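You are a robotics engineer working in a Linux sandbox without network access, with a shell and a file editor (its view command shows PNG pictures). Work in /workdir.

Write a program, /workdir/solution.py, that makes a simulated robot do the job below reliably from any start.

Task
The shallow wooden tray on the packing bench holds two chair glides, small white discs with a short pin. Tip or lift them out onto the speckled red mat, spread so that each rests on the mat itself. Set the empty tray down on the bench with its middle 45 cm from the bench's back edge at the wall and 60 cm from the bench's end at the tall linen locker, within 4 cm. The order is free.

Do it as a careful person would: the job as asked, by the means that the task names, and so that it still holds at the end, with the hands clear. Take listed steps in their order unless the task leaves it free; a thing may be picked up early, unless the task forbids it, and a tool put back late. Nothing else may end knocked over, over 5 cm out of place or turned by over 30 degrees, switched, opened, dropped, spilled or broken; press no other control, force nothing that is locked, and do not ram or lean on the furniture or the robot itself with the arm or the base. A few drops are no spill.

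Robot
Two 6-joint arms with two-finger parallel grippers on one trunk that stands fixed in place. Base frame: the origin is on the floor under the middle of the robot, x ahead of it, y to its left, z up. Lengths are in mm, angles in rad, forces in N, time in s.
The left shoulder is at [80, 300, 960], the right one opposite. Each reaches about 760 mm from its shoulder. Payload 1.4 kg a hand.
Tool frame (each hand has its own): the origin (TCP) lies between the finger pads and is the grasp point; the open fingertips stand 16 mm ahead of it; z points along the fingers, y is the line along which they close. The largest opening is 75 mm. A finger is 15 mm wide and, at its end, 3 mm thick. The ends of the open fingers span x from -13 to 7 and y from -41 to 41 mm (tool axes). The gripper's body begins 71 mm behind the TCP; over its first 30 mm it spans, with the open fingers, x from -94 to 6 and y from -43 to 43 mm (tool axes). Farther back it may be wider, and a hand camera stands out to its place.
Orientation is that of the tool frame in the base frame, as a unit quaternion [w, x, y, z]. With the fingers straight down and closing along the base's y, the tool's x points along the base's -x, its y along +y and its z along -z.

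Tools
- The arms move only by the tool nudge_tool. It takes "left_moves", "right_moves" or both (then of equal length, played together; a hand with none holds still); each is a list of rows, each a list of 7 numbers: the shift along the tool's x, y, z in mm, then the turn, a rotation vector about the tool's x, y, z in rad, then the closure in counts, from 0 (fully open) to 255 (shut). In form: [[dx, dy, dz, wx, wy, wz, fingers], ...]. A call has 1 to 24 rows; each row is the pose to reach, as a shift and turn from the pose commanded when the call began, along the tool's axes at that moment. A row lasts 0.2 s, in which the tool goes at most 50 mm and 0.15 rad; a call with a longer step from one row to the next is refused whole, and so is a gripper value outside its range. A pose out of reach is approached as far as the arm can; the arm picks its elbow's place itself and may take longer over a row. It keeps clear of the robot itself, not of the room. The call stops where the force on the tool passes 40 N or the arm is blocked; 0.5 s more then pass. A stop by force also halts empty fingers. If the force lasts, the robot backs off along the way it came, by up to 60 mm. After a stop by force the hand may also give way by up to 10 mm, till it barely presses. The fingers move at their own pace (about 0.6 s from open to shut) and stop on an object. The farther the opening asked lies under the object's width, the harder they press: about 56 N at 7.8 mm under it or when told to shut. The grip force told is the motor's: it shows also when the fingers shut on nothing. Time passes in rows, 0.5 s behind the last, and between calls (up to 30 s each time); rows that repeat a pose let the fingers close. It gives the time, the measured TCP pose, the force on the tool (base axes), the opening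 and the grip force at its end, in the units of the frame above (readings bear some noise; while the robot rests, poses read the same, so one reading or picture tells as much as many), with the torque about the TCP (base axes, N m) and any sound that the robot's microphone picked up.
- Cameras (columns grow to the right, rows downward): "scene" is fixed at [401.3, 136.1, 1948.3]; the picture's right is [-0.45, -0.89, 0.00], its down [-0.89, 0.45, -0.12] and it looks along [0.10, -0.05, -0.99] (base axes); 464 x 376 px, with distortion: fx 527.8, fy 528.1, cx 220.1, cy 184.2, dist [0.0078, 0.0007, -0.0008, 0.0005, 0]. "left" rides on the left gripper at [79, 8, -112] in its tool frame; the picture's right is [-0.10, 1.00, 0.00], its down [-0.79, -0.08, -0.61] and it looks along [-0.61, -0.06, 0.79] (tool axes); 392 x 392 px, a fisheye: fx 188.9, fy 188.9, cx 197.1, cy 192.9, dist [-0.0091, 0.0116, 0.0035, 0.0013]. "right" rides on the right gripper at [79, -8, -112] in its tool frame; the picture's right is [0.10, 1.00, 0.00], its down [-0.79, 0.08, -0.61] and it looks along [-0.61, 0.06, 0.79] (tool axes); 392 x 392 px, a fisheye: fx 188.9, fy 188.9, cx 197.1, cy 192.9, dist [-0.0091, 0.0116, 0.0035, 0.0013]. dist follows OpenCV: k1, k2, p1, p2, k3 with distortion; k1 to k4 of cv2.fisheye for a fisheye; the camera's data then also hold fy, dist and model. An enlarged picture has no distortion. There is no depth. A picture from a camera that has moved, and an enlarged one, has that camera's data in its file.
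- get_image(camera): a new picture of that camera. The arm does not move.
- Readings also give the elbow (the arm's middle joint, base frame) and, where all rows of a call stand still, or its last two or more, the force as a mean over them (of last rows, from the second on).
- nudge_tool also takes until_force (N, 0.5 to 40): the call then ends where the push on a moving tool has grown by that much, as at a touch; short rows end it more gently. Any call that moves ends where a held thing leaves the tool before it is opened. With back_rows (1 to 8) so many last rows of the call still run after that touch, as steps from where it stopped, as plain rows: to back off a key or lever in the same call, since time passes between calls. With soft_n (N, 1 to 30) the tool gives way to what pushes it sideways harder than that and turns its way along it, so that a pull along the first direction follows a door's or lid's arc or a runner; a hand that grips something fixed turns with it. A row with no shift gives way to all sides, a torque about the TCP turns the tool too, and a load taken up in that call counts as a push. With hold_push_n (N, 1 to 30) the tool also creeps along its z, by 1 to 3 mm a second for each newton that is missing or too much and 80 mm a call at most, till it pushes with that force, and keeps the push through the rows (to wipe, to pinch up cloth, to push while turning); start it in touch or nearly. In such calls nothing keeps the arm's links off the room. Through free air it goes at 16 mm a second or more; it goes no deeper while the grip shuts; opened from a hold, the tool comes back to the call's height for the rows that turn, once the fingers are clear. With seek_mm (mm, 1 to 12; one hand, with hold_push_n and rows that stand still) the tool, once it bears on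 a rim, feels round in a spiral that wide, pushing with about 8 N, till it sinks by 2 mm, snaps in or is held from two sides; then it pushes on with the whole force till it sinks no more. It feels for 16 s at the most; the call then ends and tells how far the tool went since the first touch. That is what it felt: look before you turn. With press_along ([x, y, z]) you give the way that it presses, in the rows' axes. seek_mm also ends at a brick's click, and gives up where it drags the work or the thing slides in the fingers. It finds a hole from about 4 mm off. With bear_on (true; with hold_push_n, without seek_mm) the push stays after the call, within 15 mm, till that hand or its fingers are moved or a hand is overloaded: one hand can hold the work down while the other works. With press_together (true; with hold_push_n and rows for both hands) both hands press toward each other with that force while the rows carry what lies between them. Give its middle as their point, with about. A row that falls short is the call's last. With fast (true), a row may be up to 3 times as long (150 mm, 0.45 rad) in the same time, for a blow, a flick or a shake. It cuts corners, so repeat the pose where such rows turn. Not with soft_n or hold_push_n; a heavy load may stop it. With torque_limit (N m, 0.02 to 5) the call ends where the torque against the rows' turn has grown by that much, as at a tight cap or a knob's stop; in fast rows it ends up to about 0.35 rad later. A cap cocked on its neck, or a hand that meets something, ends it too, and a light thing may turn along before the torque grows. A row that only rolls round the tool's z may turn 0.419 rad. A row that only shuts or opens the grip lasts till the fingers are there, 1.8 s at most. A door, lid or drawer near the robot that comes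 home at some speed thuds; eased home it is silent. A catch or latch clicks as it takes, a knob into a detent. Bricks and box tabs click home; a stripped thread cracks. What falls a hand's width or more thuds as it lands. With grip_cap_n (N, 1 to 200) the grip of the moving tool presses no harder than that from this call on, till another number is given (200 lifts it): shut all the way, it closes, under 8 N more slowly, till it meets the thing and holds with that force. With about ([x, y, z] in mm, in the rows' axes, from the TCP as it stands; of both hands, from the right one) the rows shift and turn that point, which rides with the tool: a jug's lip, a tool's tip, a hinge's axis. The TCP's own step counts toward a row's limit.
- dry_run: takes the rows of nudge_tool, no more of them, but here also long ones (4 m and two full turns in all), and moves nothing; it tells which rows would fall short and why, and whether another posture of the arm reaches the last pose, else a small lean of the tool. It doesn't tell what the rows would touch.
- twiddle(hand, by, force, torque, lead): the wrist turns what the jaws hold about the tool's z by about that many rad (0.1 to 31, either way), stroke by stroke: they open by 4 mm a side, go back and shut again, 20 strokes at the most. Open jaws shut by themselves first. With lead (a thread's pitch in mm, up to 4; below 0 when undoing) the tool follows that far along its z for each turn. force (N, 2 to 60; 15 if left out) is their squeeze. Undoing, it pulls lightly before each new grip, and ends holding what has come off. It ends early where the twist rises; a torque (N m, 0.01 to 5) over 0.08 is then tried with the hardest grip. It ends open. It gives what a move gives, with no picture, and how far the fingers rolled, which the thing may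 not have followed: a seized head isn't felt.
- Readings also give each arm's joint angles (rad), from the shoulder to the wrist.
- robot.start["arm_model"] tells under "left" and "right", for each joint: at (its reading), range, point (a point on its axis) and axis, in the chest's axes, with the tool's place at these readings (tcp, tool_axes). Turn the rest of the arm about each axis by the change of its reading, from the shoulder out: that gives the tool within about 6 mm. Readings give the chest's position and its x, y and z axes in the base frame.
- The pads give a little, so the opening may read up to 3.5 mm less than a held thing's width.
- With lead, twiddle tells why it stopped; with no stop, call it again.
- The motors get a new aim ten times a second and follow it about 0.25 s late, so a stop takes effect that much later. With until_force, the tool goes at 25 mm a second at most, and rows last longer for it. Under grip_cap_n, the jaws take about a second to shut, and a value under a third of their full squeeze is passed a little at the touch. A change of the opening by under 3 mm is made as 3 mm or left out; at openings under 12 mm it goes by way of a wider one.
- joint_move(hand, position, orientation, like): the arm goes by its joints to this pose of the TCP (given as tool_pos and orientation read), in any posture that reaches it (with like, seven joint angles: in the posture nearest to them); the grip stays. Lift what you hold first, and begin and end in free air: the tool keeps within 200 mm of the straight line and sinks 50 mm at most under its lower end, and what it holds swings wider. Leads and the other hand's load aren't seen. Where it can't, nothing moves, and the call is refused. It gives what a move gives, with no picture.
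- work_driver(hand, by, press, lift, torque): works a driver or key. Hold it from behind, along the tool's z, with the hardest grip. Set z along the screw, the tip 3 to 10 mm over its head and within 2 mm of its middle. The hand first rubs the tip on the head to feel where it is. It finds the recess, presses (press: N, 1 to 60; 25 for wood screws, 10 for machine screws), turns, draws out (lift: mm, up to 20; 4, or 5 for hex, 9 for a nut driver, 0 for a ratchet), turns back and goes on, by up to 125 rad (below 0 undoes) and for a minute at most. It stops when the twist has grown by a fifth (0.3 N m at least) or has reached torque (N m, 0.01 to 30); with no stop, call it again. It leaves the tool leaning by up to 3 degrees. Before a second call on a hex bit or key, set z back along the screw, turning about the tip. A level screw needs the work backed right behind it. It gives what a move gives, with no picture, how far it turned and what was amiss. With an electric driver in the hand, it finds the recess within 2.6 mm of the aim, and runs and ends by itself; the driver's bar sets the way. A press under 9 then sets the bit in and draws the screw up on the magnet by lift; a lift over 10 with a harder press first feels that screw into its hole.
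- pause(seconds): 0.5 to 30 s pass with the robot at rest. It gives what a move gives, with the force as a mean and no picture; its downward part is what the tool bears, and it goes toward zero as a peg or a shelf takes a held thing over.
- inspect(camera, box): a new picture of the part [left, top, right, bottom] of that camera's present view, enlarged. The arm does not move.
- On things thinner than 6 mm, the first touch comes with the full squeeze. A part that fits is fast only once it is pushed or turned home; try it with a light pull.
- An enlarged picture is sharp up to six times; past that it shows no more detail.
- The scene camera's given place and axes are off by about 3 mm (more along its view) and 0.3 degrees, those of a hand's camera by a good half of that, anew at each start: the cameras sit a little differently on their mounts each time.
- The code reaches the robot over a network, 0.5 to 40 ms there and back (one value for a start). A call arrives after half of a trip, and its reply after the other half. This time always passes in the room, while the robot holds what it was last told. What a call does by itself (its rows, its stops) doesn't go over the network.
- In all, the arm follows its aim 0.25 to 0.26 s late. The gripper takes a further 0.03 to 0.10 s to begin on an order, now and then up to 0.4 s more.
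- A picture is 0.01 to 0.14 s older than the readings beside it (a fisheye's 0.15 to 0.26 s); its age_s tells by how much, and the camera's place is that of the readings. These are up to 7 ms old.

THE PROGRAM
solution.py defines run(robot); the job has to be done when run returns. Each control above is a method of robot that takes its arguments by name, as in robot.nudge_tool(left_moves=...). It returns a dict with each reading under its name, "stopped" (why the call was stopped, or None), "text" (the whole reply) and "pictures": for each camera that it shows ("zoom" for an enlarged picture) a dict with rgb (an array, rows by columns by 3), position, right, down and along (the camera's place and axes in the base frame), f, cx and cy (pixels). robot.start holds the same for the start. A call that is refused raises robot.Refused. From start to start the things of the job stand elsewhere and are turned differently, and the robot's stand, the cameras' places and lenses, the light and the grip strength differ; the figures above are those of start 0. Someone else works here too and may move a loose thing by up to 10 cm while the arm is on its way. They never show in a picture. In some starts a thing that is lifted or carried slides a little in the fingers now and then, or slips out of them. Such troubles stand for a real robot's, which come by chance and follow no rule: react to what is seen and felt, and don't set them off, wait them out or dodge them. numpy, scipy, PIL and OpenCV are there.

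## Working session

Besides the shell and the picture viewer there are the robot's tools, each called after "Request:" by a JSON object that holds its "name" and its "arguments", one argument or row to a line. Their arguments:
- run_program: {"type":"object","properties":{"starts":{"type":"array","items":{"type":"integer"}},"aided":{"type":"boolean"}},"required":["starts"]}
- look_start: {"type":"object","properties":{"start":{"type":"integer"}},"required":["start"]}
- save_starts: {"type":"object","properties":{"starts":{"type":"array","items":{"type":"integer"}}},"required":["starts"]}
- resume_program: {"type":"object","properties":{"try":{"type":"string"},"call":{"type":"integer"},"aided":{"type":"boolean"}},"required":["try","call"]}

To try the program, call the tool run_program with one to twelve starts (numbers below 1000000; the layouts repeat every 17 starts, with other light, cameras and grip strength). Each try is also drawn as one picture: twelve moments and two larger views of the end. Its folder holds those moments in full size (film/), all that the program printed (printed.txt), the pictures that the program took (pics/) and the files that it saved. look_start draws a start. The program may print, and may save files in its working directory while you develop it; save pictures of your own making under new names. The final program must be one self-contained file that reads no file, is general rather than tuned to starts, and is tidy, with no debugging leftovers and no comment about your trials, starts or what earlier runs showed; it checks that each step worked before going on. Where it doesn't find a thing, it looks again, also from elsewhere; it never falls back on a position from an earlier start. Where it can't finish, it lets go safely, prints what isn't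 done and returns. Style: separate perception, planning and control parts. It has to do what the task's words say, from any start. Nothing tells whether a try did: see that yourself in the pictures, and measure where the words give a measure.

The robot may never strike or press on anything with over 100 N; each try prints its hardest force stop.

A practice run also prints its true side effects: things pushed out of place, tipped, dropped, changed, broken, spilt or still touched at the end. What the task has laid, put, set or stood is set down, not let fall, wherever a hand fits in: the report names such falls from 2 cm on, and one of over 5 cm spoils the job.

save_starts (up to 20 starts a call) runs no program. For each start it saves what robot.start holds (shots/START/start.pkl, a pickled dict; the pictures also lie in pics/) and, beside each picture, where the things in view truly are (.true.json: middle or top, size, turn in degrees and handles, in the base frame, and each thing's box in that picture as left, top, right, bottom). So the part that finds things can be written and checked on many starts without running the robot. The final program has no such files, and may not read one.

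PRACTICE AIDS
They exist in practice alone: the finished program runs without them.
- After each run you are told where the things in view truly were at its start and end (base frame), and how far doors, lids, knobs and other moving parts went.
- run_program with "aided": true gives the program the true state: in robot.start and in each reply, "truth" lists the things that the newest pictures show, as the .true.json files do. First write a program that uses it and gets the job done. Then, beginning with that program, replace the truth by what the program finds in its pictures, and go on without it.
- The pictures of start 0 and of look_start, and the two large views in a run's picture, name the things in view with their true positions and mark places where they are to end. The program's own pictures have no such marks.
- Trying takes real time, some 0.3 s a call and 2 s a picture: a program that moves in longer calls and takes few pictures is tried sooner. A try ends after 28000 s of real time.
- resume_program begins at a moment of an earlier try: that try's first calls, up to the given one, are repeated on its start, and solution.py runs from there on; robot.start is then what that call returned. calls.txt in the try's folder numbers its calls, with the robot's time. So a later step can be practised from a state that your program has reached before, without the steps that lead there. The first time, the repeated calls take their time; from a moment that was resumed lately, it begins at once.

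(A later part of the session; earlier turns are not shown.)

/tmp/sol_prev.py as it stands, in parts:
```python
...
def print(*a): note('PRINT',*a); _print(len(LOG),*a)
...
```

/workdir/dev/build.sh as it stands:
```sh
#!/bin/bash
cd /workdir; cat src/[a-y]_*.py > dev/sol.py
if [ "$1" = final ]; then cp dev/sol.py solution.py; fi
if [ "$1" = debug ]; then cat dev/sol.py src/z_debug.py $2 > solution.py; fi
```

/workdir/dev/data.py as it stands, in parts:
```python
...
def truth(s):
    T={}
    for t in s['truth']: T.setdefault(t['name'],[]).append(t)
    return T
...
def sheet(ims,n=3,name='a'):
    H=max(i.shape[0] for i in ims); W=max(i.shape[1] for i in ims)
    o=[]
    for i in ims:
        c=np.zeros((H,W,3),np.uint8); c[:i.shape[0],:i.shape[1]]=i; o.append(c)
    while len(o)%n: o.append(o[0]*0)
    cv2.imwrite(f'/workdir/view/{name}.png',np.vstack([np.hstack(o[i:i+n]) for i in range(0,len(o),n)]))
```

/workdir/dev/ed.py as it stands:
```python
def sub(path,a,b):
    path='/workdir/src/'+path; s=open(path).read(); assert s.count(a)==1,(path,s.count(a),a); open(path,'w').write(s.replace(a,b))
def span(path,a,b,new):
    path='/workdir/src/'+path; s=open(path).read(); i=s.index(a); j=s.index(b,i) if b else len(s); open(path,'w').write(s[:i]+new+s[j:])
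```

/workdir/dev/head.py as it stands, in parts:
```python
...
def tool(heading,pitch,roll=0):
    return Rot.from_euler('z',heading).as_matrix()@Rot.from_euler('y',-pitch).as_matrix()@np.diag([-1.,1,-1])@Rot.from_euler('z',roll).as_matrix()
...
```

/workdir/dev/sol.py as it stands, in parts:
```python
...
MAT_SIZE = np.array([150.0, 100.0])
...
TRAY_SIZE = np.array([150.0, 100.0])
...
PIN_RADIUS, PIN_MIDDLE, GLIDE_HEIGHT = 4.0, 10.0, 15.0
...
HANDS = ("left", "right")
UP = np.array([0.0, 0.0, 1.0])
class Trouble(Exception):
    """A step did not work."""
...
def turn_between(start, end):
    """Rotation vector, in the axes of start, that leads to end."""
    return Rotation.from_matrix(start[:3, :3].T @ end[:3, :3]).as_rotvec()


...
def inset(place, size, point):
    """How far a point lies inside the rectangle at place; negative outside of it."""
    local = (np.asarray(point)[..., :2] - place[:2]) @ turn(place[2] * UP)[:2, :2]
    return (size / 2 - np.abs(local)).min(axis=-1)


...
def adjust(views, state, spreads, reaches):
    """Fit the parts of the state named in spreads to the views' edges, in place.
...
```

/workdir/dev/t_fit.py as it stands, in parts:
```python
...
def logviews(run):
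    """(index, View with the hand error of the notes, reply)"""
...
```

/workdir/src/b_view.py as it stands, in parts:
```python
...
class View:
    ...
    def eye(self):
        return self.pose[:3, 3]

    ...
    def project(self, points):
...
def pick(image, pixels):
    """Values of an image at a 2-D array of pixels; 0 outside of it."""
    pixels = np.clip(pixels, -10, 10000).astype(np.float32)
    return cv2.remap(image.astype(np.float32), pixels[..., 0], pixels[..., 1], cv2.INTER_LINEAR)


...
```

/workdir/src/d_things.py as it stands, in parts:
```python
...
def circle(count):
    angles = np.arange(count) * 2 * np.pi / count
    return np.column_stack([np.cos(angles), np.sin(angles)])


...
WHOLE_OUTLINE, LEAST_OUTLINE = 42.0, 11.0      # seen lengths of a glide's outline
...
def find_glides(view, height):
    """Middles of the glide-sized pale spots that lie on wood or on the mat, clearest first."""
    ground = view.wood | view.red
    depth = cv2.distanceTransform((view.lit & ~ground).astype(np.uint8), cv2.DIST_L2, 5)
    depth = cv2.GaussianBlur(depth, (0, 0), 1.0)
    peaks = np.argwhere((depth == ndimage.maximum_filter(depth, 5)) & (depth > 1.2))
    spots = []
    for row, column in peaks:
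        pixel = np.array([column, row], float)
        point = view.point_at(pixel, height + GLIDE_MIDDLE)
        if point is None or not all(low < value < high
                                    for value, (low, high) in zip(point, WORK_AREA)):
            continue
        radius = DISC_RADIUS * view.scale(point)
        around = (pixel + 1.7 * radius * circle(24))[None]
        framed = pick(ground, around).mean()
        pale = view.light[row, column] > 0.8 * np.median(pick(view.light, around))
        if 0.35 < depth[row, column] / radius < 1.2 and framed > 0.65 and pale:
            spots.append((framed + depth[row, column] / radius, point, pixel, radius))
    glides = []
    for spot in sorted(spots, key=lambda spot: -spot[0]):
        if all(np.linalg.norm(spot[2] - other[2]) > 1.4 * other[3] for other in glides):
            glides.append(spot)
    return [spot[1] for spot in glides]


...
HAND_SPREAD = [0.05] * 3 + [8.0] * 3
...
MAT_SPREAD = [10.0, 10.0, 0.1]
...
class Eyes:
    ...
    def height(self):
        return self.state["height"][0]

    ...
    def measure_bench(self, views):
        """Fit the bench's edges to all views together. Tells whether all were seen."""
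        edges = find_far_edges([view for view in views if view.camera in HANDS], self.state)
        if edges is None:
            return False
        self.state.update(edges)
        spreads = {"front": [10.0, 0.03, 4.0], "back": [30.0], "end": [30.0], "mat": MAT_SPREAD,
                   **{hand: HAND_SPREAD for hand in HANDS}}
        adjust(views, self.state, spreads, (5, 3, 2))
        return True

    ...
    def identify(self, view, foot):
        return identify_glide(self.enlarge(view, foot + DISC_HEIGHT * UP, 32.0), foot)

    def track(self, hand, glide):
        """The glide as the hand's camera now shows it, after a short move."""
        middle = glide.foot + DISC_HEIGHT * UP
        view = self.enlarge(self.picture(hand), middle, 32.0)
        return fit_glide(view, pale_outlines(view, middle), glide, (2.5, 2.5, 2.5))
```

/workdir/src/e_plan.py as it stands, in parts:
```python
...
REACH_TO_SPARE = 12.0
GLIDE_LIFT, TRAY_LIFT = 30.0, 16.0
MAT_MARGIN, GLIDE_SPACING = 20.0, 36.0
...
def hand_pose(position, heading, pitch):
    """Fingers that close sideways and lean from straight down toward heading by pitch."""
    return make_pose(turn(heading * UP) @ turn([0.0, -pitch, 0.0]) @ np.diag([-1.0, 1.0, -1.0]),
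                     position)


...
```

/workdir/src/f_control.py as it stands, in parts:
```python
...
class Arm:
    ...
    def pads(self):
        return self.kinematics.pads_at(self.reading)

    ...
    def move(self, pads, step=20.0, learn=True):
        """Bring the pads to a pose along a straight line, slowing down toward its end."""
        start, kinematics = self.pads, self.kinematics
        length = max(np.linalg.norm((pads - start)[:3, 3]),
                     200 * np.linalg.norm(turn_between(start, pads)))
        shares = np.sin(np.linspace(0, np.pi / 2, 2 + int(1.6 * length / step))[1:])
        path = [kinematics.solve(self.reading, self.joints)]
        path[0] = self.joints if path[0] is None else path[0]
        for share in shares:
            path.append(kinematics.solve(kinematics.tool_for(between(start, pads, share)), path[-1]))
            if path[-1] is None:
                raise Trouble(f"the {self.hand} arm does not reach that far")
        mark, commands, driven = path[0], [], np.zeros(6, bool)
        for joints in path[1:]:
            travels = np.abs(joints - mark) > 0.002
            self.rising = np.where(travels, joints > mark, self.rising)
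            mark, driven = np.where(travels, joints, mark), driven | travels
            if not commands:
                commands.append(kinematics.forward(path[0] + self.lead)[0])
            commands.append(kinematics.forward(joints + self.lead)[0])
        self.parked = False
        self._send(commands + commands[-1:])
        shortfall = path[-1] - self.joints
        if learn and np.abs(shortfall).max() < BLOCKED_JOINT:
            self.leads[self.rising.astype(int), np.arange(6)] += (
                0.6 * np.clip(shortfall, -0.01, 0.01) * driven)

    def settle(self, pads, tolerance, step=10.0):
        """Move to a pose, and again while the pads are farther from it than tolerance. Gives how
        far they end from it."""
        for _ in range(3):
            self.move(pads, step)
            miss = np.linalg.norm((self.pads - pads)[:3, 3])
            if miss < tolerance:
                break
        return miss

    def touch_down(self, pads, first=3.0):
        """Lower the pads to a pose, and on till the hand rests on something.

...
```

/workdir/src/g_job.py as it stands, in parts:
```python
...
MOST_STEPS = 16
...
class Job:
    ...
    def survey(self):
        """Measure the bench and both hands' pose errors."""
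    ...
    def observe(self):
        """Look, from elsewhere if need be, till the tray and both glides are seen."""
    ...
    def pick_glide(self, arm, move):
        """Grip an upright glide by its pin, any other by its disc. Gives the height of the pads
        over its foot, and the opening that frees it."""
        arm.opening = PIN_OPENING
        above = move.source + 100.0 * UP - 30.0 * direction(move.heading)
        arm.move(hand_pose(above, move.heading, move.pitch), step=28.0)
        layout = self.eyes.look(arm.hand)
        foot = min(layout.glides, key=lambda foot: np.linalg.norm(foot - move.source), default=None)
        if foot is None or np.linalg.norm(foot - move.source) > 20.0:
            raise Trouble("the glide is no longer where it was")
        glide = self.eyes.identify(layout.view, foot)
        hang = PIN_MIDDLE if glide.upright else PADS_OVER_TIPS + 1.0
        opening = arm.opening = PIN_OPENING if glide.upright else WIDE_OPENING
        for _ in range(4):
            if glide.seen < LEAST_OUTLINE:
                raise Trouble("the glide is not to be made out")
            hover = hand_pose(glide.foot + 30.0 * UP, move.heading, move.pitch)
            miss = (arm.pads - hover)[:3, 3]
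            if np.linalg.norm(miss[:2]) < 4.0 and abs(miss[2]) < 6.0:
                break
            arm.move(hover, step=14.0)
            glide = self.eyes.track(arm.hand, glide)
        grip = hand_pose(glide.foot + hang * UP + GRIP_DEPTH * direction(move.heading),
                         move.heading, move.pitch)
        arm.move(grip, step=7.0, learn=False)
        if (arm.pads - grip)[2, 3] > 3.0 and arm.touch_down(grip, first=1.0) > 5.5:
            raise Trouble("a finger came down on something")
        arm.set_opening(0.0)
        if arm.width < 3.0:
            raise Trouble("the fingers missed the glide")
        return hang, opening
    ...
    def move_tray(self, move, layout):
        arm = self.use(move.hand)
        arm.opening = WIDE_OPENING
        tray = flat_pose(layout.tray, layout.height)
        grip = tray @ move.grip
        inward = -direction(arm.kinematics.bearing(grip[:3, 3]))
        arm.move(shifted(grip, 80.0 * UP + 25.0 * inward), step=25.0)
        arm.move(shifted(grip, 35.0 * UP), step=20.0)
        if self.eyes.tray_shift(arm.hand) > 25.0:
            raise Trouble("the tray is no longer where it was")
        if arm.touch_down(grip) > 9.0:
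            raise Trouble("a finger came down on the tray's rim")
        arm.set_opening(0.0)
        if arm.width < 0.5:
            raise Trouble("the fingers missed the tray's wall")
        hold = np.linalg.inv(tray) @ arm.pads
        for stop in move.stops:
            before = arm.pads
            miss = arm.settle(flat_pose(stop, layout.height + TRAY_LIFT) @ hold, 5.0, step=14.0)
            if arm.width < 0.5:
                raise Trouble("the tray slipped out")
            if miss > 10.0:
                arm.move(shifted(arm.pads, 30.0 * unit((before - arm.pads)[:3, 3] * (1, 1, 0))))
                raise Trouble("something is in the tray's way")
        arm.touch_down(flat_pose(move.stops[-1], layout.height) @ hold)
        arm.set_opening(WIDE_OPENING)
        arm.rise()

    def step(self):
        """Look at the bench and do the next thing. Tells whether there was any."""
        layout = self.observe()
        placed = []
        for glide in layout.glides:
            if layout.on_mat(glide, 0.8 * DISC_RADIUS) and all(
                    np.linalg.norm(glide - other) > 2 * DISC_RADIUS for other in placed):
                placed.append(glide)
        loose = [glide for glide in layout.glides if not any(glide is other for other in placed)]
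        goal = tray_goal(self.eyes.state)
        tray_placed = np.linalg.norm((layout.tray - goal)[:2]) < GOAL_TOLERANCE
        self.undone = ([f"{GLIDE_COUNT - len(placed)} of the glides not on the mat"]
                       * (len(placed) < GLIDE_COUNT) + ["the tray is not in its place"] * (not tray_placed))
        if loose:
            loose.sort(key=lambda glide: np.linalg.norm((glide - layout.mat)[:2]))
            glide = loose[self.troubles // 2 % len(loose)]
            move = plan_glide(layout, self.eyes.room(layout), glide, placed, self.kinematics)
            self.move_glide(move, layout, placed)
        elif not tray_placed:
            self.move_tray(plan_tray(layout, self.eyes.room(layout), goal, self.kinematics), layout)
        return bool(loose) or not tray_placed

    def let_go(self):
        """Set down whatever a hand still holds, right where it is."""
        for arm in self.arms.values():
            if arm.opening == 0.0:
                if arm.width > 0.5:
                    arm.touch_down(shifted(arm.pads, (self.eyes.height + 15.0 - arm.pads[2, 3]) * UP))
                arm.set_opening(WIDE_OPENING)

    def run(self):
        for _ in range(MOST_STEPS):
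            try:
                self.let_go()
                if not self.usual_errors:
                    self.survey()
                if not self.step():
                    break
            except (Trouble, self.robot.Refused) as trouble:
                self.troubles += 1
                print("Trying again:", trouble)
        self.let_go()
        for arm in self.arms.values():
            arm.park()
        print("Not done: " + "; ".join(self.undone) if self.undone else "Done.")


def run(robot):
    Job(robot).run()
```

```bash
cd /workdir/dev && cat > /tmp/e4.py <<'EOF'
from ed import *
sub('d_things.py','''        spreads = {"front": [10.0, 0.03, 4.0], "back": [30.0], "end": [30.0], "mat": MAT_SPREAD,
                   **{hand: HAND_SPREAD for hand in HANDS}}
        adjust(views, self.state, spreads, (5, 3, 2))''','''        spreads = {"height": [3.0], "front": [10.0, 0.03, 4.0], "back": [30.0], "end": [30.0],
                   "mat": MAT_SPREAD, **{hand: HAND_SPREAD for hand in HANDS}}
        adjust(views, self.state, spreads, (8, 6, 4, 3, 2))''')
EOF
PYTHONPATH=$PYTHONPATH:. python /tmp/e4.py; ./build.sh; sed -i 's/l.split(.E \[.)\[1\]/l.split("E [")[1]/' t_fit.py; python - <<'EOF'
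from t_fit import *
ims=[]
for i,v,r,N in logviews('016_start42'):
    if i in (81,83,148):
        c=v.project(np.array([572,92,870.])).astype(int); sl=np.s_[max(0,c[1]-40):c[1]+40,c[0]-40:c[0]+40]
        f=lambda a:cv2.resize(a[sl],None,fx=4,fy=4,interpolation=0)
        m=np.dstack([v.lit*255,v.wood*255,v.red*255]).astype(np.uint8)
        w=cv2.applyColorMap(np.clip(v.warmth/0.4*255,0,255).astype(np.uint8),cv2.COLORMAP_JET)
        ims+=[f(v.rgb[:,:,::-1]),f(m),f(w)]; print(v.wood_warmth)
sheet(ims,3)
EOF
```

```text
0.15629035
0.15476304
0.15473916
```

View /workdir/view/a.png

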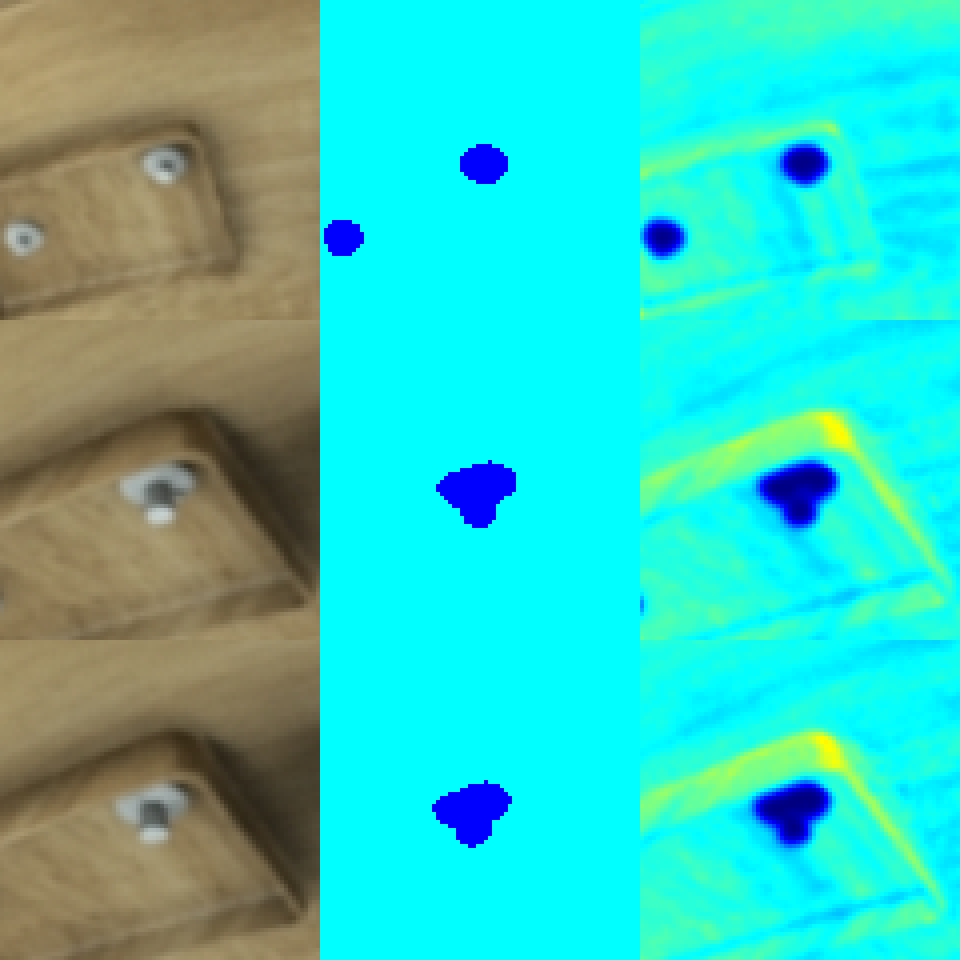

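```bash
cd /workdir/dev && cat > /tmp/e5.py <<'EOF'
from ed import *
sub('d_things.py','''        pale = view.light[row, column] > 0.8 * np.median(pick(view.light, around))
''','''        within = (pixel + 0.7 * depth[row, column] * circle(24))[None]
        pale = pick(view.light, within).max() > 0.9 * np.median(pick(view.light, around))
''')
sub('d_things.py','''    def track(self''','''    def level(self, view, glide, height):
        """Shift a hand's pose error so that the glide it has seen rests at its known height."""
        shift = view.tool[:3, :3].T @ ((height - glide.foot[2]) * UP)
        self.state[view.camera] = self.state[view.camera] + np.append(np.zeros(3), shift)
        glide.foot[2] = height

    def track(self''')
span('g_job.py','        foot = min(layout.glides','        hang = PIN_MIDDLE','''        near = [foot for foot in layout.glides if np.linalg.norm(foot - move.source) < 20.0]
        foot = min(near, key=lambda foot: np.linalg.norm(foot - move.source), default=move.source)
        glide = self.eyes.identify(layout.view, foot)
        if glide.seen < LEAST_OUTLINE:
            raise Trouble("the glide is no longer where it was")
        self.eyes.level(layout.view, glide, move.source[2])
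''')
span('g_job.py','''        for _ in range(4):
            if glide.seen''','        grip = hand_pose(glide.foot + hang','''        for _ in range(3):
            arm.move(hand_pose(glide.foot + 30.0 * UP, move.heading, move.pitch), step=14.0)
            glide = self.eyes.track(arm.hand, glide)
            if glide.seen < LEAST_OUTLINE:
                raise Trouble("the glide is no longer under the fingers")
            miss = arm.pads[:3, 3] - glide.foot - 30.0 * UP
            if np.linalg.norm(miss[:2]) < 4.0 and abs(miss[2]) < 6.0:
                break
''')
sub('g_job.py','arm.touch_down(grip) > 9.0','arm.touch_down(grip) > 10.5')
sub('e_plan.py','GLIDE_LIFT, TRAY_LIFT = 30.0, 16.0','GLIDE_LIFT, TRAY_LIFT = 28.0, 16.0')
sub('f_control.py','200 * np.linalg.norm(turn_between(start, pads)))','280 * np.linalg.norm(turn_between(start, pads)))')
span('g_job.py','    def run(self):','def run(robot)','''    def attempt(self, action):
        """Run an action. Gives its result, or None if it did not work."""
        try:
            return action()
        except (Trouble, self.robot.Refused) as trouble:
            self.troubles += 1
            print("Trouble:", trouble)
            return None

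    def run(self):
        for _ in range(MOST_STEPS):
            if self.attempt(self.step):
                break
        self.attempt(self.let_go)
        for arm in self.arms.values():
            self.attempt(arm.park)
        print("Not done: " + "; ".join(self.undone) if self.undone else "Done.")


''')
sub('g_job.py','''        """Look at the bench and do the next thing. Tells whether there was any."""
        layout = self.observe()
''','''        """Look at the bench and do the next thing. Tells whether nothing was left to do."""
        self.let_go()
        if not self.usual_errors:
            self.survey()
        layout = self.observe()
''')
sub('g_job.py','return bool(loose) or not tray_placed','return tray_placed and not loose')
EOF
PYTHONPATH=$PYTHONPATH:. python /tmp/e5.py; ./build.sh debug; cat > t_detect.py <<'EOF'
from t_fit import *
from multiprocessing import Pool
def one(run):
    out=[]; n=0
    for i,v,r,N in logviews(run):
        if v.zoom or v.camera=='scene' or not any(' look ' in l for l in N): continue
        T=truth(r); G=[np.array(t['centre'],float) for t in T.get('chair glide',[]) if t['centre'][2]<880]; P=find_glides(v,860); n+=1
        held=[np.array(t['centre'],float) for t in T.get('chair glide',[]) if t['centre'][2]>=880]
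        for g in G:
            if not any(np.linalg.norm((p-g)[:2])<25 for p in P): out.append('%d miss%s z%.0f'%(i,g[:2],v.eye[2]-860))
        for p in P:
            if not any(np.linalg.norm((p-g)[:2])<25 for g in G):
                for nm,sz in (('capsule dish',TRAY_SIZE),('scouring pad',MAT_SIZE)):
                    for t in T.get(nm,[]):
                        if inset(np.array([*t['centre'][:2],np.radians(t['yaw'])]),sz,p)>-15: out.append('%d false%s %s%s'%(i,p[:2].round(),nm[:3],' held' if held else ''))
    return '%s %d %s'%(run,n,out)
runs=[d.split('/')[-1] for d in sorted(glob.glob('/workdir/runs/0*')) if any(d.split('/')[-1].startswith(a) for a in sys.argv[1:])]
print('\n'.join(Pool(2).map(one,runs)))
EOF
python t_detect.py 009 010 011 012 016
```

```text
009_start17 12 ['39 miss[578. 100.] z85', '39 false[ 546. -125.] sco held', '59 false[ 528. -171.] sco held', '69 miss[ 494. -139.] z136', '69 miss[ 510. -101.] z136', '71 miss[ 494. -139.] z96', '71 miss[ 510. -101.] z96']
010_start10 12 ['33 miss[650. 117.] z61', '78 false[721. -84.] sco held', '92 miss[ 663. -111.] z81', '92 miss[618. -75.] z81']
010_start16 32 []
010_start4 32 []
010_start5 10 ['38 false[ 624. -152.] sco held', '54 miss[ 571. -172.] z92', '78 miss[ 571. -172.] z129', '80 miss[ 571. -172.] z93']
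011_start1 12 ['31 miss[570. 150.] z88', '31 false[582. -90.] sco held', '83 miss[535. -66.] z93']
011_start16 10 ['72 miss[ 555. -116.] z95', '72 miss[ 572. -152.] z95']
011_start4 14 ['34 miss[650.  59.] z59', '34 false[ 628. -178.] sco held', '97 false[ 668. -123.] sco held', '109 miss[ 567. -108.] z119', '111 miss[ 616. -134.] z75', '111 miss[ 567. -108.] z75']
012_start18 8 ['34 miss[570. 150.] z88', '34 false[ 595. -100.] sco held', '56 false[ 653. -100.] sco held']
012_start36 8 ['35 miss[600. 107.] z91', '35 false[ 554. -130.] sco held']
012_start37 13 ['65 false[ 569. -113.] sco held', '92 false[619. -99.] sco held']
012_start40 8 ['34 miss[650. 197.] z77']
012_start41 12 ['54 miss[621. 200.] z88', '54 false[608. -29.] sco held', '92 false[662. -32.] sco held']
012_start42 11 ['56 miss[600.  68.] z78', '56 false[ 574. -145.] sco held', '70 miss[530. -99.] z138', '83 false[ 604. -129.] sco held']
016_start18 20 []
016_start36 2 []
016_start37 20 []
016_start41 20 []
016_start42 20 []
```

```bash
cd /workdir && ls && wc -l src/* && cat dev/build.sh && cat src/a_head.py src/b_view.py
```

```text
dev
pics
runs
shots
solution.py
src
start0
view
  117 src/a_head.py
  123 src/b_view.py
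  215 src/c_survey.py
  319 src/d_things.py
  195 src/e_plan.py
  144 src/f_control.py
  221 src/g_job.py
   46 src/z_debug.py
 1380 total
#!/bin/bash
cd /workdir; cat src/[a-y]_*.py > dev/sol.py
if [ "$1" = final ]; then cp dev/sol.py solution.py; fi
if [ "$1" = debug ]; then cat dev/sol.py src/z_debug.py $2 > solution.py; fi
"""Lift the two chair glides out of the tray onto the red mat, then set the tray at its place.

Lengths are in mm and angles in rad; poses are 4 x 4 matrices in the base frame.
"""
from dataclasses import dataclass

import cv2
import numpy as np
from scipy import ndimage
from scipy.optimize import least_squares
from scipy.spatial.transform import Rotation

# The job: where the tray's middle belongs.
FROM_BACK_EDGE = 450.0
FROM_LOCKER_END = 600.0
GLIDE_COUNT = 2

# Sizes of the things.
MAT_SIZE = np.array([150.0, 100.0])
MAT_HEIGHT, MAT_BEVEL = 9.0, 0.85
TRAY_SIZE = np.array([150.0, 100.0])
TRAY_HEIGHT, TRAY_FLOOR, TRAY_WALL, TRAY_TAPER = 18.0, 4.0, 3.0, 2.5
DISC_RADIUS, DISC_HEIGHT = 10.0, 5.0
PIN_RADIUS, PIN_MIDDLE, GLIDE_HEIGHT = 4.0, 10.0, 15.0
GLIDE_FILLET = 1.0
GLIDE_MIDDLE = 10.0                    # above the bench, roughly, wherever a glide lies
TIPPED_OVER = 2.1                      # tilt of a glide that lies on its disc's edge and its pin

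# First guesses for the bench, which the survey refines.
USUAL_BENCH_HEIGHT, USUAL_TOP_THICKNESS = 860.0, 35.0
WORK_AREA = ((380.0, 820.0), (-450.0, 500.0))

HANDS = ("left", "right")
UP = np.array([0.0, 0.0, 1.0])


class Trouble(Exception):
    """A step did not work."""


# ---------------------------------------------------------------------------------------------
# Geometry
# ---------------------------------------------------------------------------------------------

def make_pose(rotation=None, position=(0.0, 0.0, 0.0)):
    pose = np.eye(4)
    if rotation is not None:
        pose[:3, :3] = rotation
    pose[:3, 3] = position
    return pose


def turn(vector):
    """Rotation matrix of a rotation vector."""
    return cv2.Rodrigues(np.asarray(vector, float))[0]


def turn_between(start, end):
    """Rotation vector, in the axes of start, that leads to end."""
    return Rotation.from_matrix(start[:3, :3].T @ end[:3, :3]).as_rotvec()


def small_pose(values):
    """Pose of a rotation vector followed by a shift."""
    return make_pose(turn(values[:3]), values[3:])


def flat_pose(place, height):
    """Pose of a thing that lies level at place = (x, y, yaw)."""
    return make_pose(turn(place[2] * UP), (place[0], place[1], height))


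def transform(pose, points):
    return np.asarray(points, float) @ pose[:3, :3].T + pose[:3, 3]


def shifted(pose, shift):
    return make_pose(pose[:3, :3], pose[:3, 3] + shift)


def unit(vectors):
    return vectors / (np.linalg.norm(vectors, axis=-1, keepdims=True) + 1e-12)


def direction(yaw):
    return np.array([np.cos(yaw), np.sin(yaw), 0.0])


def wrap(angle, period=2 * np.pi):
    return (angle + period / 2) % period - period / 2


def inset(place, size, point):
    """How far a point lies inside the rectangle at place; negative outside of it."""
    local = (np.asarray(point)[..., :2] - place[:2]) @ turn(place[2] * UP)[:2, :2]
    return (size / 2 - np.abs(local)).min(axis=-1)


def rectangle_points(place, size, height, shares):
    """Points on the four sides of a rectangle, with each one's outward direction."""
    points, outward = [], []
    for axis in (0, 1):
        for sign in (-1.0, 1.0):
            normal, along = sign * np.eye(3)[axis], np.eye(3)[1 - axis]
            points.append(normal * size[axis] / 2 + np.outer(shares, along) * size[1 - axis] / 2)
            outward.append(np.tile(normal, (len(shares), 1)))
    pose = flat_pose(place, height)
    return transform(pose, np.vstack(points)), np.vstack(outward) @ pose[:3, :3].T


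def plane_grid(centre, yaw, half_size, step, height):
    """Level grid of points whose first index runs along yaw."""
    axes = [np.arange(-round(half / step), round(half / step) + 1) * step for half in half_size]
    first, second = np.meshgrid(*axes, indexing="ij")
    local = np.stack([first, second, np.zeros_like(first)], axis=-1)
    return transform(flat_pose((centre[0], centre[1], yaw), height), local)


# ---------------------------------------------------------------------------------------------
# Perception: pictures
# ---------------------------------------------------------------------------------------------

def camera_pose(picture):
    axes = np.column_stack([picture["right"], picture["down"], picture["along"]])
    return make_pose(axes, picture["position"])


def white_balance(picture):
    """Channel gains that make the room's grey surfaces grey. They are most of what is cooler in
    colour than the wood."""
    colours = picture["rgb"].reshape(-1, 3)[::7].astype(float)
    colours = colours[(colours.mean(axis=1) > 40) & (colours.max(axis=1) < 250)]
    tints = colours / colours.mean(axis=1, keepdims=True)
    rank = np.argsort(np.argsort(tints[:, 2] - tints[:, 0])) / len(tints)
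    cast = np.median(tints[(rank > 0.6) & (rank < 0.8)], axis=0)
    return 1 / np.median(tints[np.ptp(tints / cast, axis=1) < 0.22], axis=0)


class View:
    """A picture with its camera model and colour maps.

    A hand camera's view also holds the tool's pose as read. Its true pose is that one followed
    by the hand's pose error.
    """

    def __init__(self, camera, picture, gains, mount=None):
        self.camera = camera
        self.model = picture.get("model")
        self.distortion = picture.get("dist")
        self.focal = np.array([picture["f"], picture.get("fy", picture["f"])])
        self.centre = np.array([picture["cx"], picture["cy"]])
        self.pose = camera_pose(picture)
        self.mount = mount
        self.tool = None if mount is None else self.pose @ np.linalg.inv(mount)

        colour = cv2.GaussianBlur(picture["rgb"].astype(np.float32), (0, 0), 0.7) * gains
        red, green, blue = np.moveaxis(colour.astype(np.float32), 2, 0)
        total = red + green + blue + 15
        self.light = total / 3
        self.warmth = (red - blue) / total
        self.redness = (red - 2 * green + blue) / total
        self.lit = self.light > 0.3 * np.percentile(self.light, 75)
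        woody = (self.warmth > 0.09) & (self.warmth < 0.33) & (self.redness < 0.05) & self.lit
        self.wood_warmth = np.median(self.warmth[woody]) if woody.any() else 0.2
        self.yellow = (green - blue) / (np.median(self.light[woody]) if woody.any() else 120.0)
        self.wood = woody & (self.warmth > 0.62 * self.wood_warmth)
        self.red = (self.redness > 0.09) & (self.warmth > 0.1)

    @property
    def eye(self):
        return self.pose[:3, 3]

    def correct(self, state):
        """Place a hand camera according to its hand's pose error."""
        if self.mount is not None:
            self.pose = self.tool @ small_pose(state[self.camera]) @ self.mount

    def project(self, points):
        x, y, z = np.moveaxis((np.asarray(points, float) - self.eye) @ self.pose[:3, :3], -1, 0)
        if self.model == "fisheye":
            radius = np.hypot(x, y) + 1e-9
            angle = np.minimum(np.arctan2(radius, z), 1.6)
            bent = angle * np.polyval([*self.distortion[::-1], 1.0], angle ** 2)
            a, b = x * bent / radius, y * bent / radius
        else:
            a, b = x / np.maximum(z, 1e-3), y / np.maximum(z, 1e-3)
        if self.model == "radial":
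            k1, k2, p1, p2, k3 = self.distortion
            square = np.minimum(a * a + b * b, 2.0)
            scale = np.polyval([k3, k2, k1, 1.0], square)
            a, b = (a * scale + 2 * p1 * a * b + p2 * (square + 2 * a * a),
                    b * scale + 2 * p2 * a * b + p1 * (square + 2 * b * b))
        return np.stack([a, b], axis=-1) * self.focal + self.centre

    def ray(self, pixel):
        flat = (np.asarray(pixel, float) - self.centre) / self.focal
        if self.model:
            undistort = cv2.fisheye if self.model == "fisheye" else cv2
            flat = undistort.undistortPoints(flat.reshape(1, 1, 2), np.eye(3),
                                             np.asarray(self.distortion, float)).ravel()
        return unit(self.pose[:3, :3] @ np.append(flat, 1.0))

    def point_at(self, pixel, height):
        """Where a pixel's ray meets a level plane below the camera, or None."""
        ray = self.ray(pixel)
        return self.eye + ray * (height - self.eye[2]) / ray[2] if ray[2] < -0.05 else None

    def scale(self, point):
        """Pixels for each mm at a point, sideways to the line of sight."""
        sideways = unit(np.cross(point - self.eye, UP) + 1e-6)
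        return np.linalg.norm(self.project(point + sideways) - self.project(point))

    def sample(self, image, points):
        """Values of an image at a 2-D array of points in space; 0 outside the picture."""
        return pick(image, self.project(points))


def pick(image, pixels):
    """Values of an image at a 2-D array of pixels; 0 outside of it."""
    pixels = np.clip(pixels, -10, 10000).astype(np.float32)
    return cv2.remap(image.astype(np.float32), pixels[..., 0], pixels[..., 1], cv2.INTER_LINEAR)


def softened(errors, softness):
    """Errors whose squares grow ever more slowly beyond softness, so that outliers count little."""
    return np.sign(errors) * softness * np.sqrt(np.log1p((errors / softness) ** 2))


def trace_edges(feature, usable, pixels, normals, reach):
    """Find where a feature rises most along each normal. Gives those pixels and which count."""
    offsets = np.arange(-reach - 1.5, reach + 1.6, 0.25)
    lines = pixels[:, None] + offsets[:, None] * normals[:, None]
    values = pick(feature, lines)
    clear = pick(usable, lines) > 0.99
    rise = np.where(clear[:, 8:] & clear[:, :-8], values[:, 8:] - values[:, :-8], 0.0)
    rise = ndimage.gaussian_filter1d(rise, 2.0, axis=1)
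    best = rise.argmax(axis=1)
    found = (rise.max(axis=1) > 0.022) & (best > 0) & (best < rise.shape[1] - 1)
    return pixels + offsets[4 + best, None] * normals, found
```

```bash
cd /workdir && cat src/c_survey.py
```

```text
# ---------------------------------------------------------------------------------------------
# Perception: bench, mat and hand poses
#
# The state is a dict of arrays: "height" of the bench's top, its "front" edge (distance, yaw,
# thickness), its "back" edge and its "end" at the locker in the bench's axes, the "mat"
# (x, y, yaw), and each hand's pose error (rotation vector and shift in the tool's axes).
# ---------------------------------------------------------------------------------------------

def bench_pose(state):
    return flat_pose((0.0, 0.0, state["front"][1]), state["height"][0])


def box_mean(image, size):
    return cv2.blur(image, (round(size[1]), round(size[0])), borderType=cv2.BORDER_CONSTANT)


def best_place(score_at, centre, reach, yaws, step):
    """Search places (x, y, yaw) around centre for the best score that score_at gives a grid."""
    best = (-np.inf, None)
    for yaw in yaws:
        grid = plane_grid(centre, yaw, (reach + 95, reach + 70), step, 0.0)
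        score = score_at(grid)
        score[np.linalg.norm(grid[..., :2] - centre[:2], axis=-1) > reach] = -np.inf
        index = np.unravel_index(score.argmax(), score.shape)
        if score[index] > best[0]:
            best = (score[index], np.array([*grid[index][:2], yaw]))
    return best


def coarse_to_fine(score_at, centre, reach, step):
    yaws = np.radians(np.arange(-90, 90, 5))
    _, place = best_place(lambda grid: score_at(grid, step), centre, reach, yaws, step)
    yaws = place[2] + np.radians(np.arange(-4, 4.1, 1))
    return best_place(lambda grid: score_at(grid, 1.0), place, 3 * step, yaws, 1.0)


def find_mat(view, height, least_share):
    """The place of the mat-sized rectangle that holds the most red and least wood, or None."""
    top = (height + MAT_HEIGHT) * UP
    votes = view.red.astype(np.float32) - view.wood
    area = np.array(WORK_AREA)
    grid = plane_grid(area.mean(axis=1), 0.0, np.ptp(area, axis=1) / 2, 5.0, 0.0)
    density = box_mean(view.sample(view.red, grid + top), (20, 20))
    rough = grid[np.unravel_index(density.argmax(), density.shape)]

    def score_at(grid, step):
        return box_mean(view.sample(votes, grid + top), MAT_SIZE / step)

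    score, place = coarse_to_fine(score_at, rough, 70.0, 3.0)
    return place if score > least_share else None


def wood_borders(view, pose, along, across):
    """Along lines across the bench (in the plane of pose), where wood begins and where it ends.

    The lines run in the x direction of pose at the y values given by along.
    """
    x, y = np.meshgrid(across, along)
    points = transform(pose, np.stack([x, y, np.zeros_like(x)], axis=-1))
    wood = ndimage.binary_opening(view.sample(view.wood, points) > 0.5, np.ones((1, 5)))
    labels, count = ndimage.label(wood)
    if count:
        sizes = np.bincount(labels.ravel())[1:]
        wood = np.isin(labels, 1 + np.flatnonzero(sizes > 0.1 * sizes.max()))
    seen = view.sample(view.lit, points) > 0.5
    first, last = wood.argmax(axis=1), len(across) - 1 - wood[:, ::-1].argmax(axis=1)
    lines = np.arange(len(along))
    borders = []
    for index, outside in ((first, first - 4), (last, last + 4)):
        valid = (wood.any(axis=1) & (outside >= 0) & (outside < len(across))
                 & seen[lines, np.clip(outside, 0, len(across) - 1)])
        borders.append(np.column_stack([across[index], along])[valid])
    return borders


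def most_common(values, tolerance):
    """The value that most others lie near, and how many do."""
    if len(values) == 0:
        return 0.0, 0
    near = np.abs(values[:, None] - values) < tolerance
    group = near[near.sum(axis=1).argmax()]
    return np.median(values[group]), group.sum()


def find_front_edge(view, height):
    """The bench's front edge as (distance, yaw, thickness), or None."""
    points, _ = wood_borders(view, make_pose(position=height * UP),
                             np.arange(-500.0, 700.0, 10.0), np.arange(250.0, 900.0, 2.0))
    lines = [(*most_common(points @ direction(yaw)[:2], 5.0), yaw)
             for yaw in np.radians(np.arange(-25, 25.1, 0.5))]
    distance, votes, yaw = max(lines, key=lambda line: line[1])
    if votes < 12:
        return None
    before = max(0.0, distance - view.eye @ direction(yaw))
    lower_edge = before * USUAL_TOP_THICKNESS / (view.eye[2] - height)
    return np.array([distance + lower_edge, yaw, USUAL_TOP_THICKNESS])


def find_far_edges(views, state):
    """The bench's back edge and its end at the locker, on the right, in the bench's axes."""
    pose, front = bench_pose(state), state["front"][0]
    sideways = pose @ make_pose(turn(np.pi / 2 * UP))
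    backs, ends = [], []
    for view in views:
        middle = view.eye[1]
        backs += list(wood_borders(view, pose, np.arange(middle - 450, middle + 300, 8.0),
                                   np.arange(front, front + 900, 3.0))[1][:, 0])
        ends += list(wood_borders(view, sideways, -np.arange(front + 10, front + 450, 8.0),
                                  np.arange(-900.0, 300.0, 3.0))[0][:, 0])
    (back, back_votes), (end, end_votes) = (most_common(np.array(v), 10.0) for v in (backs, ends))
    if min(back_votes, end_votes) < 12:
        return None
    return {"back": np.array([back]), "end": np.array([end])}


def outline(state, eye, behind_front):
    """Points on the outlines of mat and bench as seen from eye: places, inward directions, and
    which belong to the mat. Of a side that faces the eye, the lower edge is the outline."""
    height, (front, _, thickness) = state["height"][0], state["front"]
    mat, outward = rectangle_points(state["mat"], MAT_SIZE - 2 * MAT_BEVEL, height + MAT_BEVEL,
                                    np.linspace(-0.75, 0.75, 12))
    mat[:, 2] += (MAT_HEIGHT - 2 * MAT_BEVEL) * (((eye - mat) * outward).sum(axis=1) < 0)

    end = state["end"][0] if "end" in state else -300.0
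    along = end + np.linspace(15, 950, 50)
    edges = [(front, along, 0.0 if behind_front else -thickness, (1, 0, 0))]
    if "back" in state:
        back = state["back"][0]
        edges.append((back, end + np.linspace(15, 600, 40), 0.0, (-1, 0, 0)))
        edges.append((np.linspace(front + 15, back - 15, 30), end, 0.0, (0, 1, 0)))
    lines = [np.column_stack(np.broadcast_arrays(*edge[:3])) for edge in edges]
    inward = np.vstack([np.tile(edge[3], (len(line), 1)) for edge, line in zip(edges, lines)])
    pose = bench_pose(state)
    points = np.vstack([mat, transform(pose, np.vstack(lines))])
    inward = np.vstack([-outward, inward @ pose[:3, :3].T])
    return points, inward, np.arange(len(points)) < len(mat)


def match_outline(view, state, reach):
    """Match the outline to a view's colour edges. Gives a function for the misfits in pixels."""
    view.correct(state)
    eye = view.eye.copy()
    behind_front = eye @ direction(state["front"][1]) > state["front"][0]
    points, inward, on_mat = outline(state, eye, behind_front)
    pixels = view.project(points)
    tangents = view.project(points + np.cross(inward, UP)) - pixels
    normals = unit(tangents[:, ::-1] * (1, -1))
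    normals *= np.sign(((view.project(points + inward) - pixels) * normals).sum(axis=1))[:, None]
    edges, found = pixels.copy(), np.zeros(len(points), bool)
    for feature, usable, part in ((-view.yellow / 2, np.ones_like(view.lit), on_mat),
                                  (view.yellow / 1.5, view.lit & ~view.red, ~on_mat)):
        edges[part], found[part] = trace_edges(feature, usable, pixels[part], normals[part], reach)

    def misfit(trial):
        view.correct(trial)
        now = view.project(outline(trial, eye, behind_front)[0][found])
        return ((now - edges[found]) * normals[found]).sum(axis=1)

    return misfit


def adjust(views, state, spreads, reaches):
    """Fit the parts of the state named in spreads to the views' edges, in place.

    The spreads tell how far each value may plausibly be off. Gives the number of outline points
    that agree with each view.
    """
    names = list(spreads)
    prior = np.concatenate([state[name] for name in names])
    spread = np.concatenate([spreads[name] for name in names])
    splits = np.cumsum([len(spreads[name]) for name in names])[:-1]

    def state_at(change):
        return {**state, **dict(zip(names, np.split(prior + change * spread, splits)))}

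    change = np.zeros(len(prior))
    for reach in reaches:
        misfits = [match_outline(view, state_at(change), reach) for view in views]
        softness = reach / 4

        def residuals(change):
            trial = state_at(change)
            errors = np.concatenate([misfit(trial) for misfit in misfits])
            return np.concatenate([softened(errors, softness) / max(0.8, softness / 2), change])

        change = least_squares(residuals, change, max_nfev=5).x
    state.update(state_at(change))
    return [int((np.abs(misfit(state)) < 1.0).sum()) for misfit in misfits]


def aim_hand(view, state):
    """The hand's rough angular error: the turn that puts red and wood where they belong."""
    height = state["height"][0]
    shares = np.linspace(-0.8, 0.8, 5)
    edge = np.column_stack([np.full(30, state["front"][0]), np.linspace(-250, 450, 30),
                            np.zeros(30)])
    edge = transform(bench_pose(state), edge)
    inward = direction(state["front"][1])
    tests = [(view.red, rectangle_points(state["mat"], MAT_SIZE - 20, height + 5, shares)[0], 1),
             (view.red, rectangle_points(state["mat"], MAT_SIZE + 30, height + 5, shares)[0], -1),
             (view.wood, edge + 5 * inward, 1),
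             (view.wood, edge - 12 * inward - state["front"][2] * UP, -1)]
    steps = np.radians(np.arange(-9, 9.1, 1.5))
    turns = np.stack(np.meshgrid(steps, steps, steps), axis=-1).reshape(-1, 3)
    undo = Rotation.from_rotvec(-turns @ view.tool[:3, :3].T).as_matrix()
    view.correct({view.camera: np.zeros(6)})
    score = -3 * (turns ** 2).sum(axis=1)
    pivot = view.tool[:3, 3]
    for mask, points, sign in tests:
        seen_as = np.einsum("tij,pj->tpi", undo, points - pivot) + pivot
        blurred = cv2.GaussianBlur(mask.astype(np.float32), (0, 0), 1.5)
        score += sign * view.sample(blurred, seen_as).mean(axis=1)
    return np.concatenate([turns[score.argmax()], np.zeros(3)])
```

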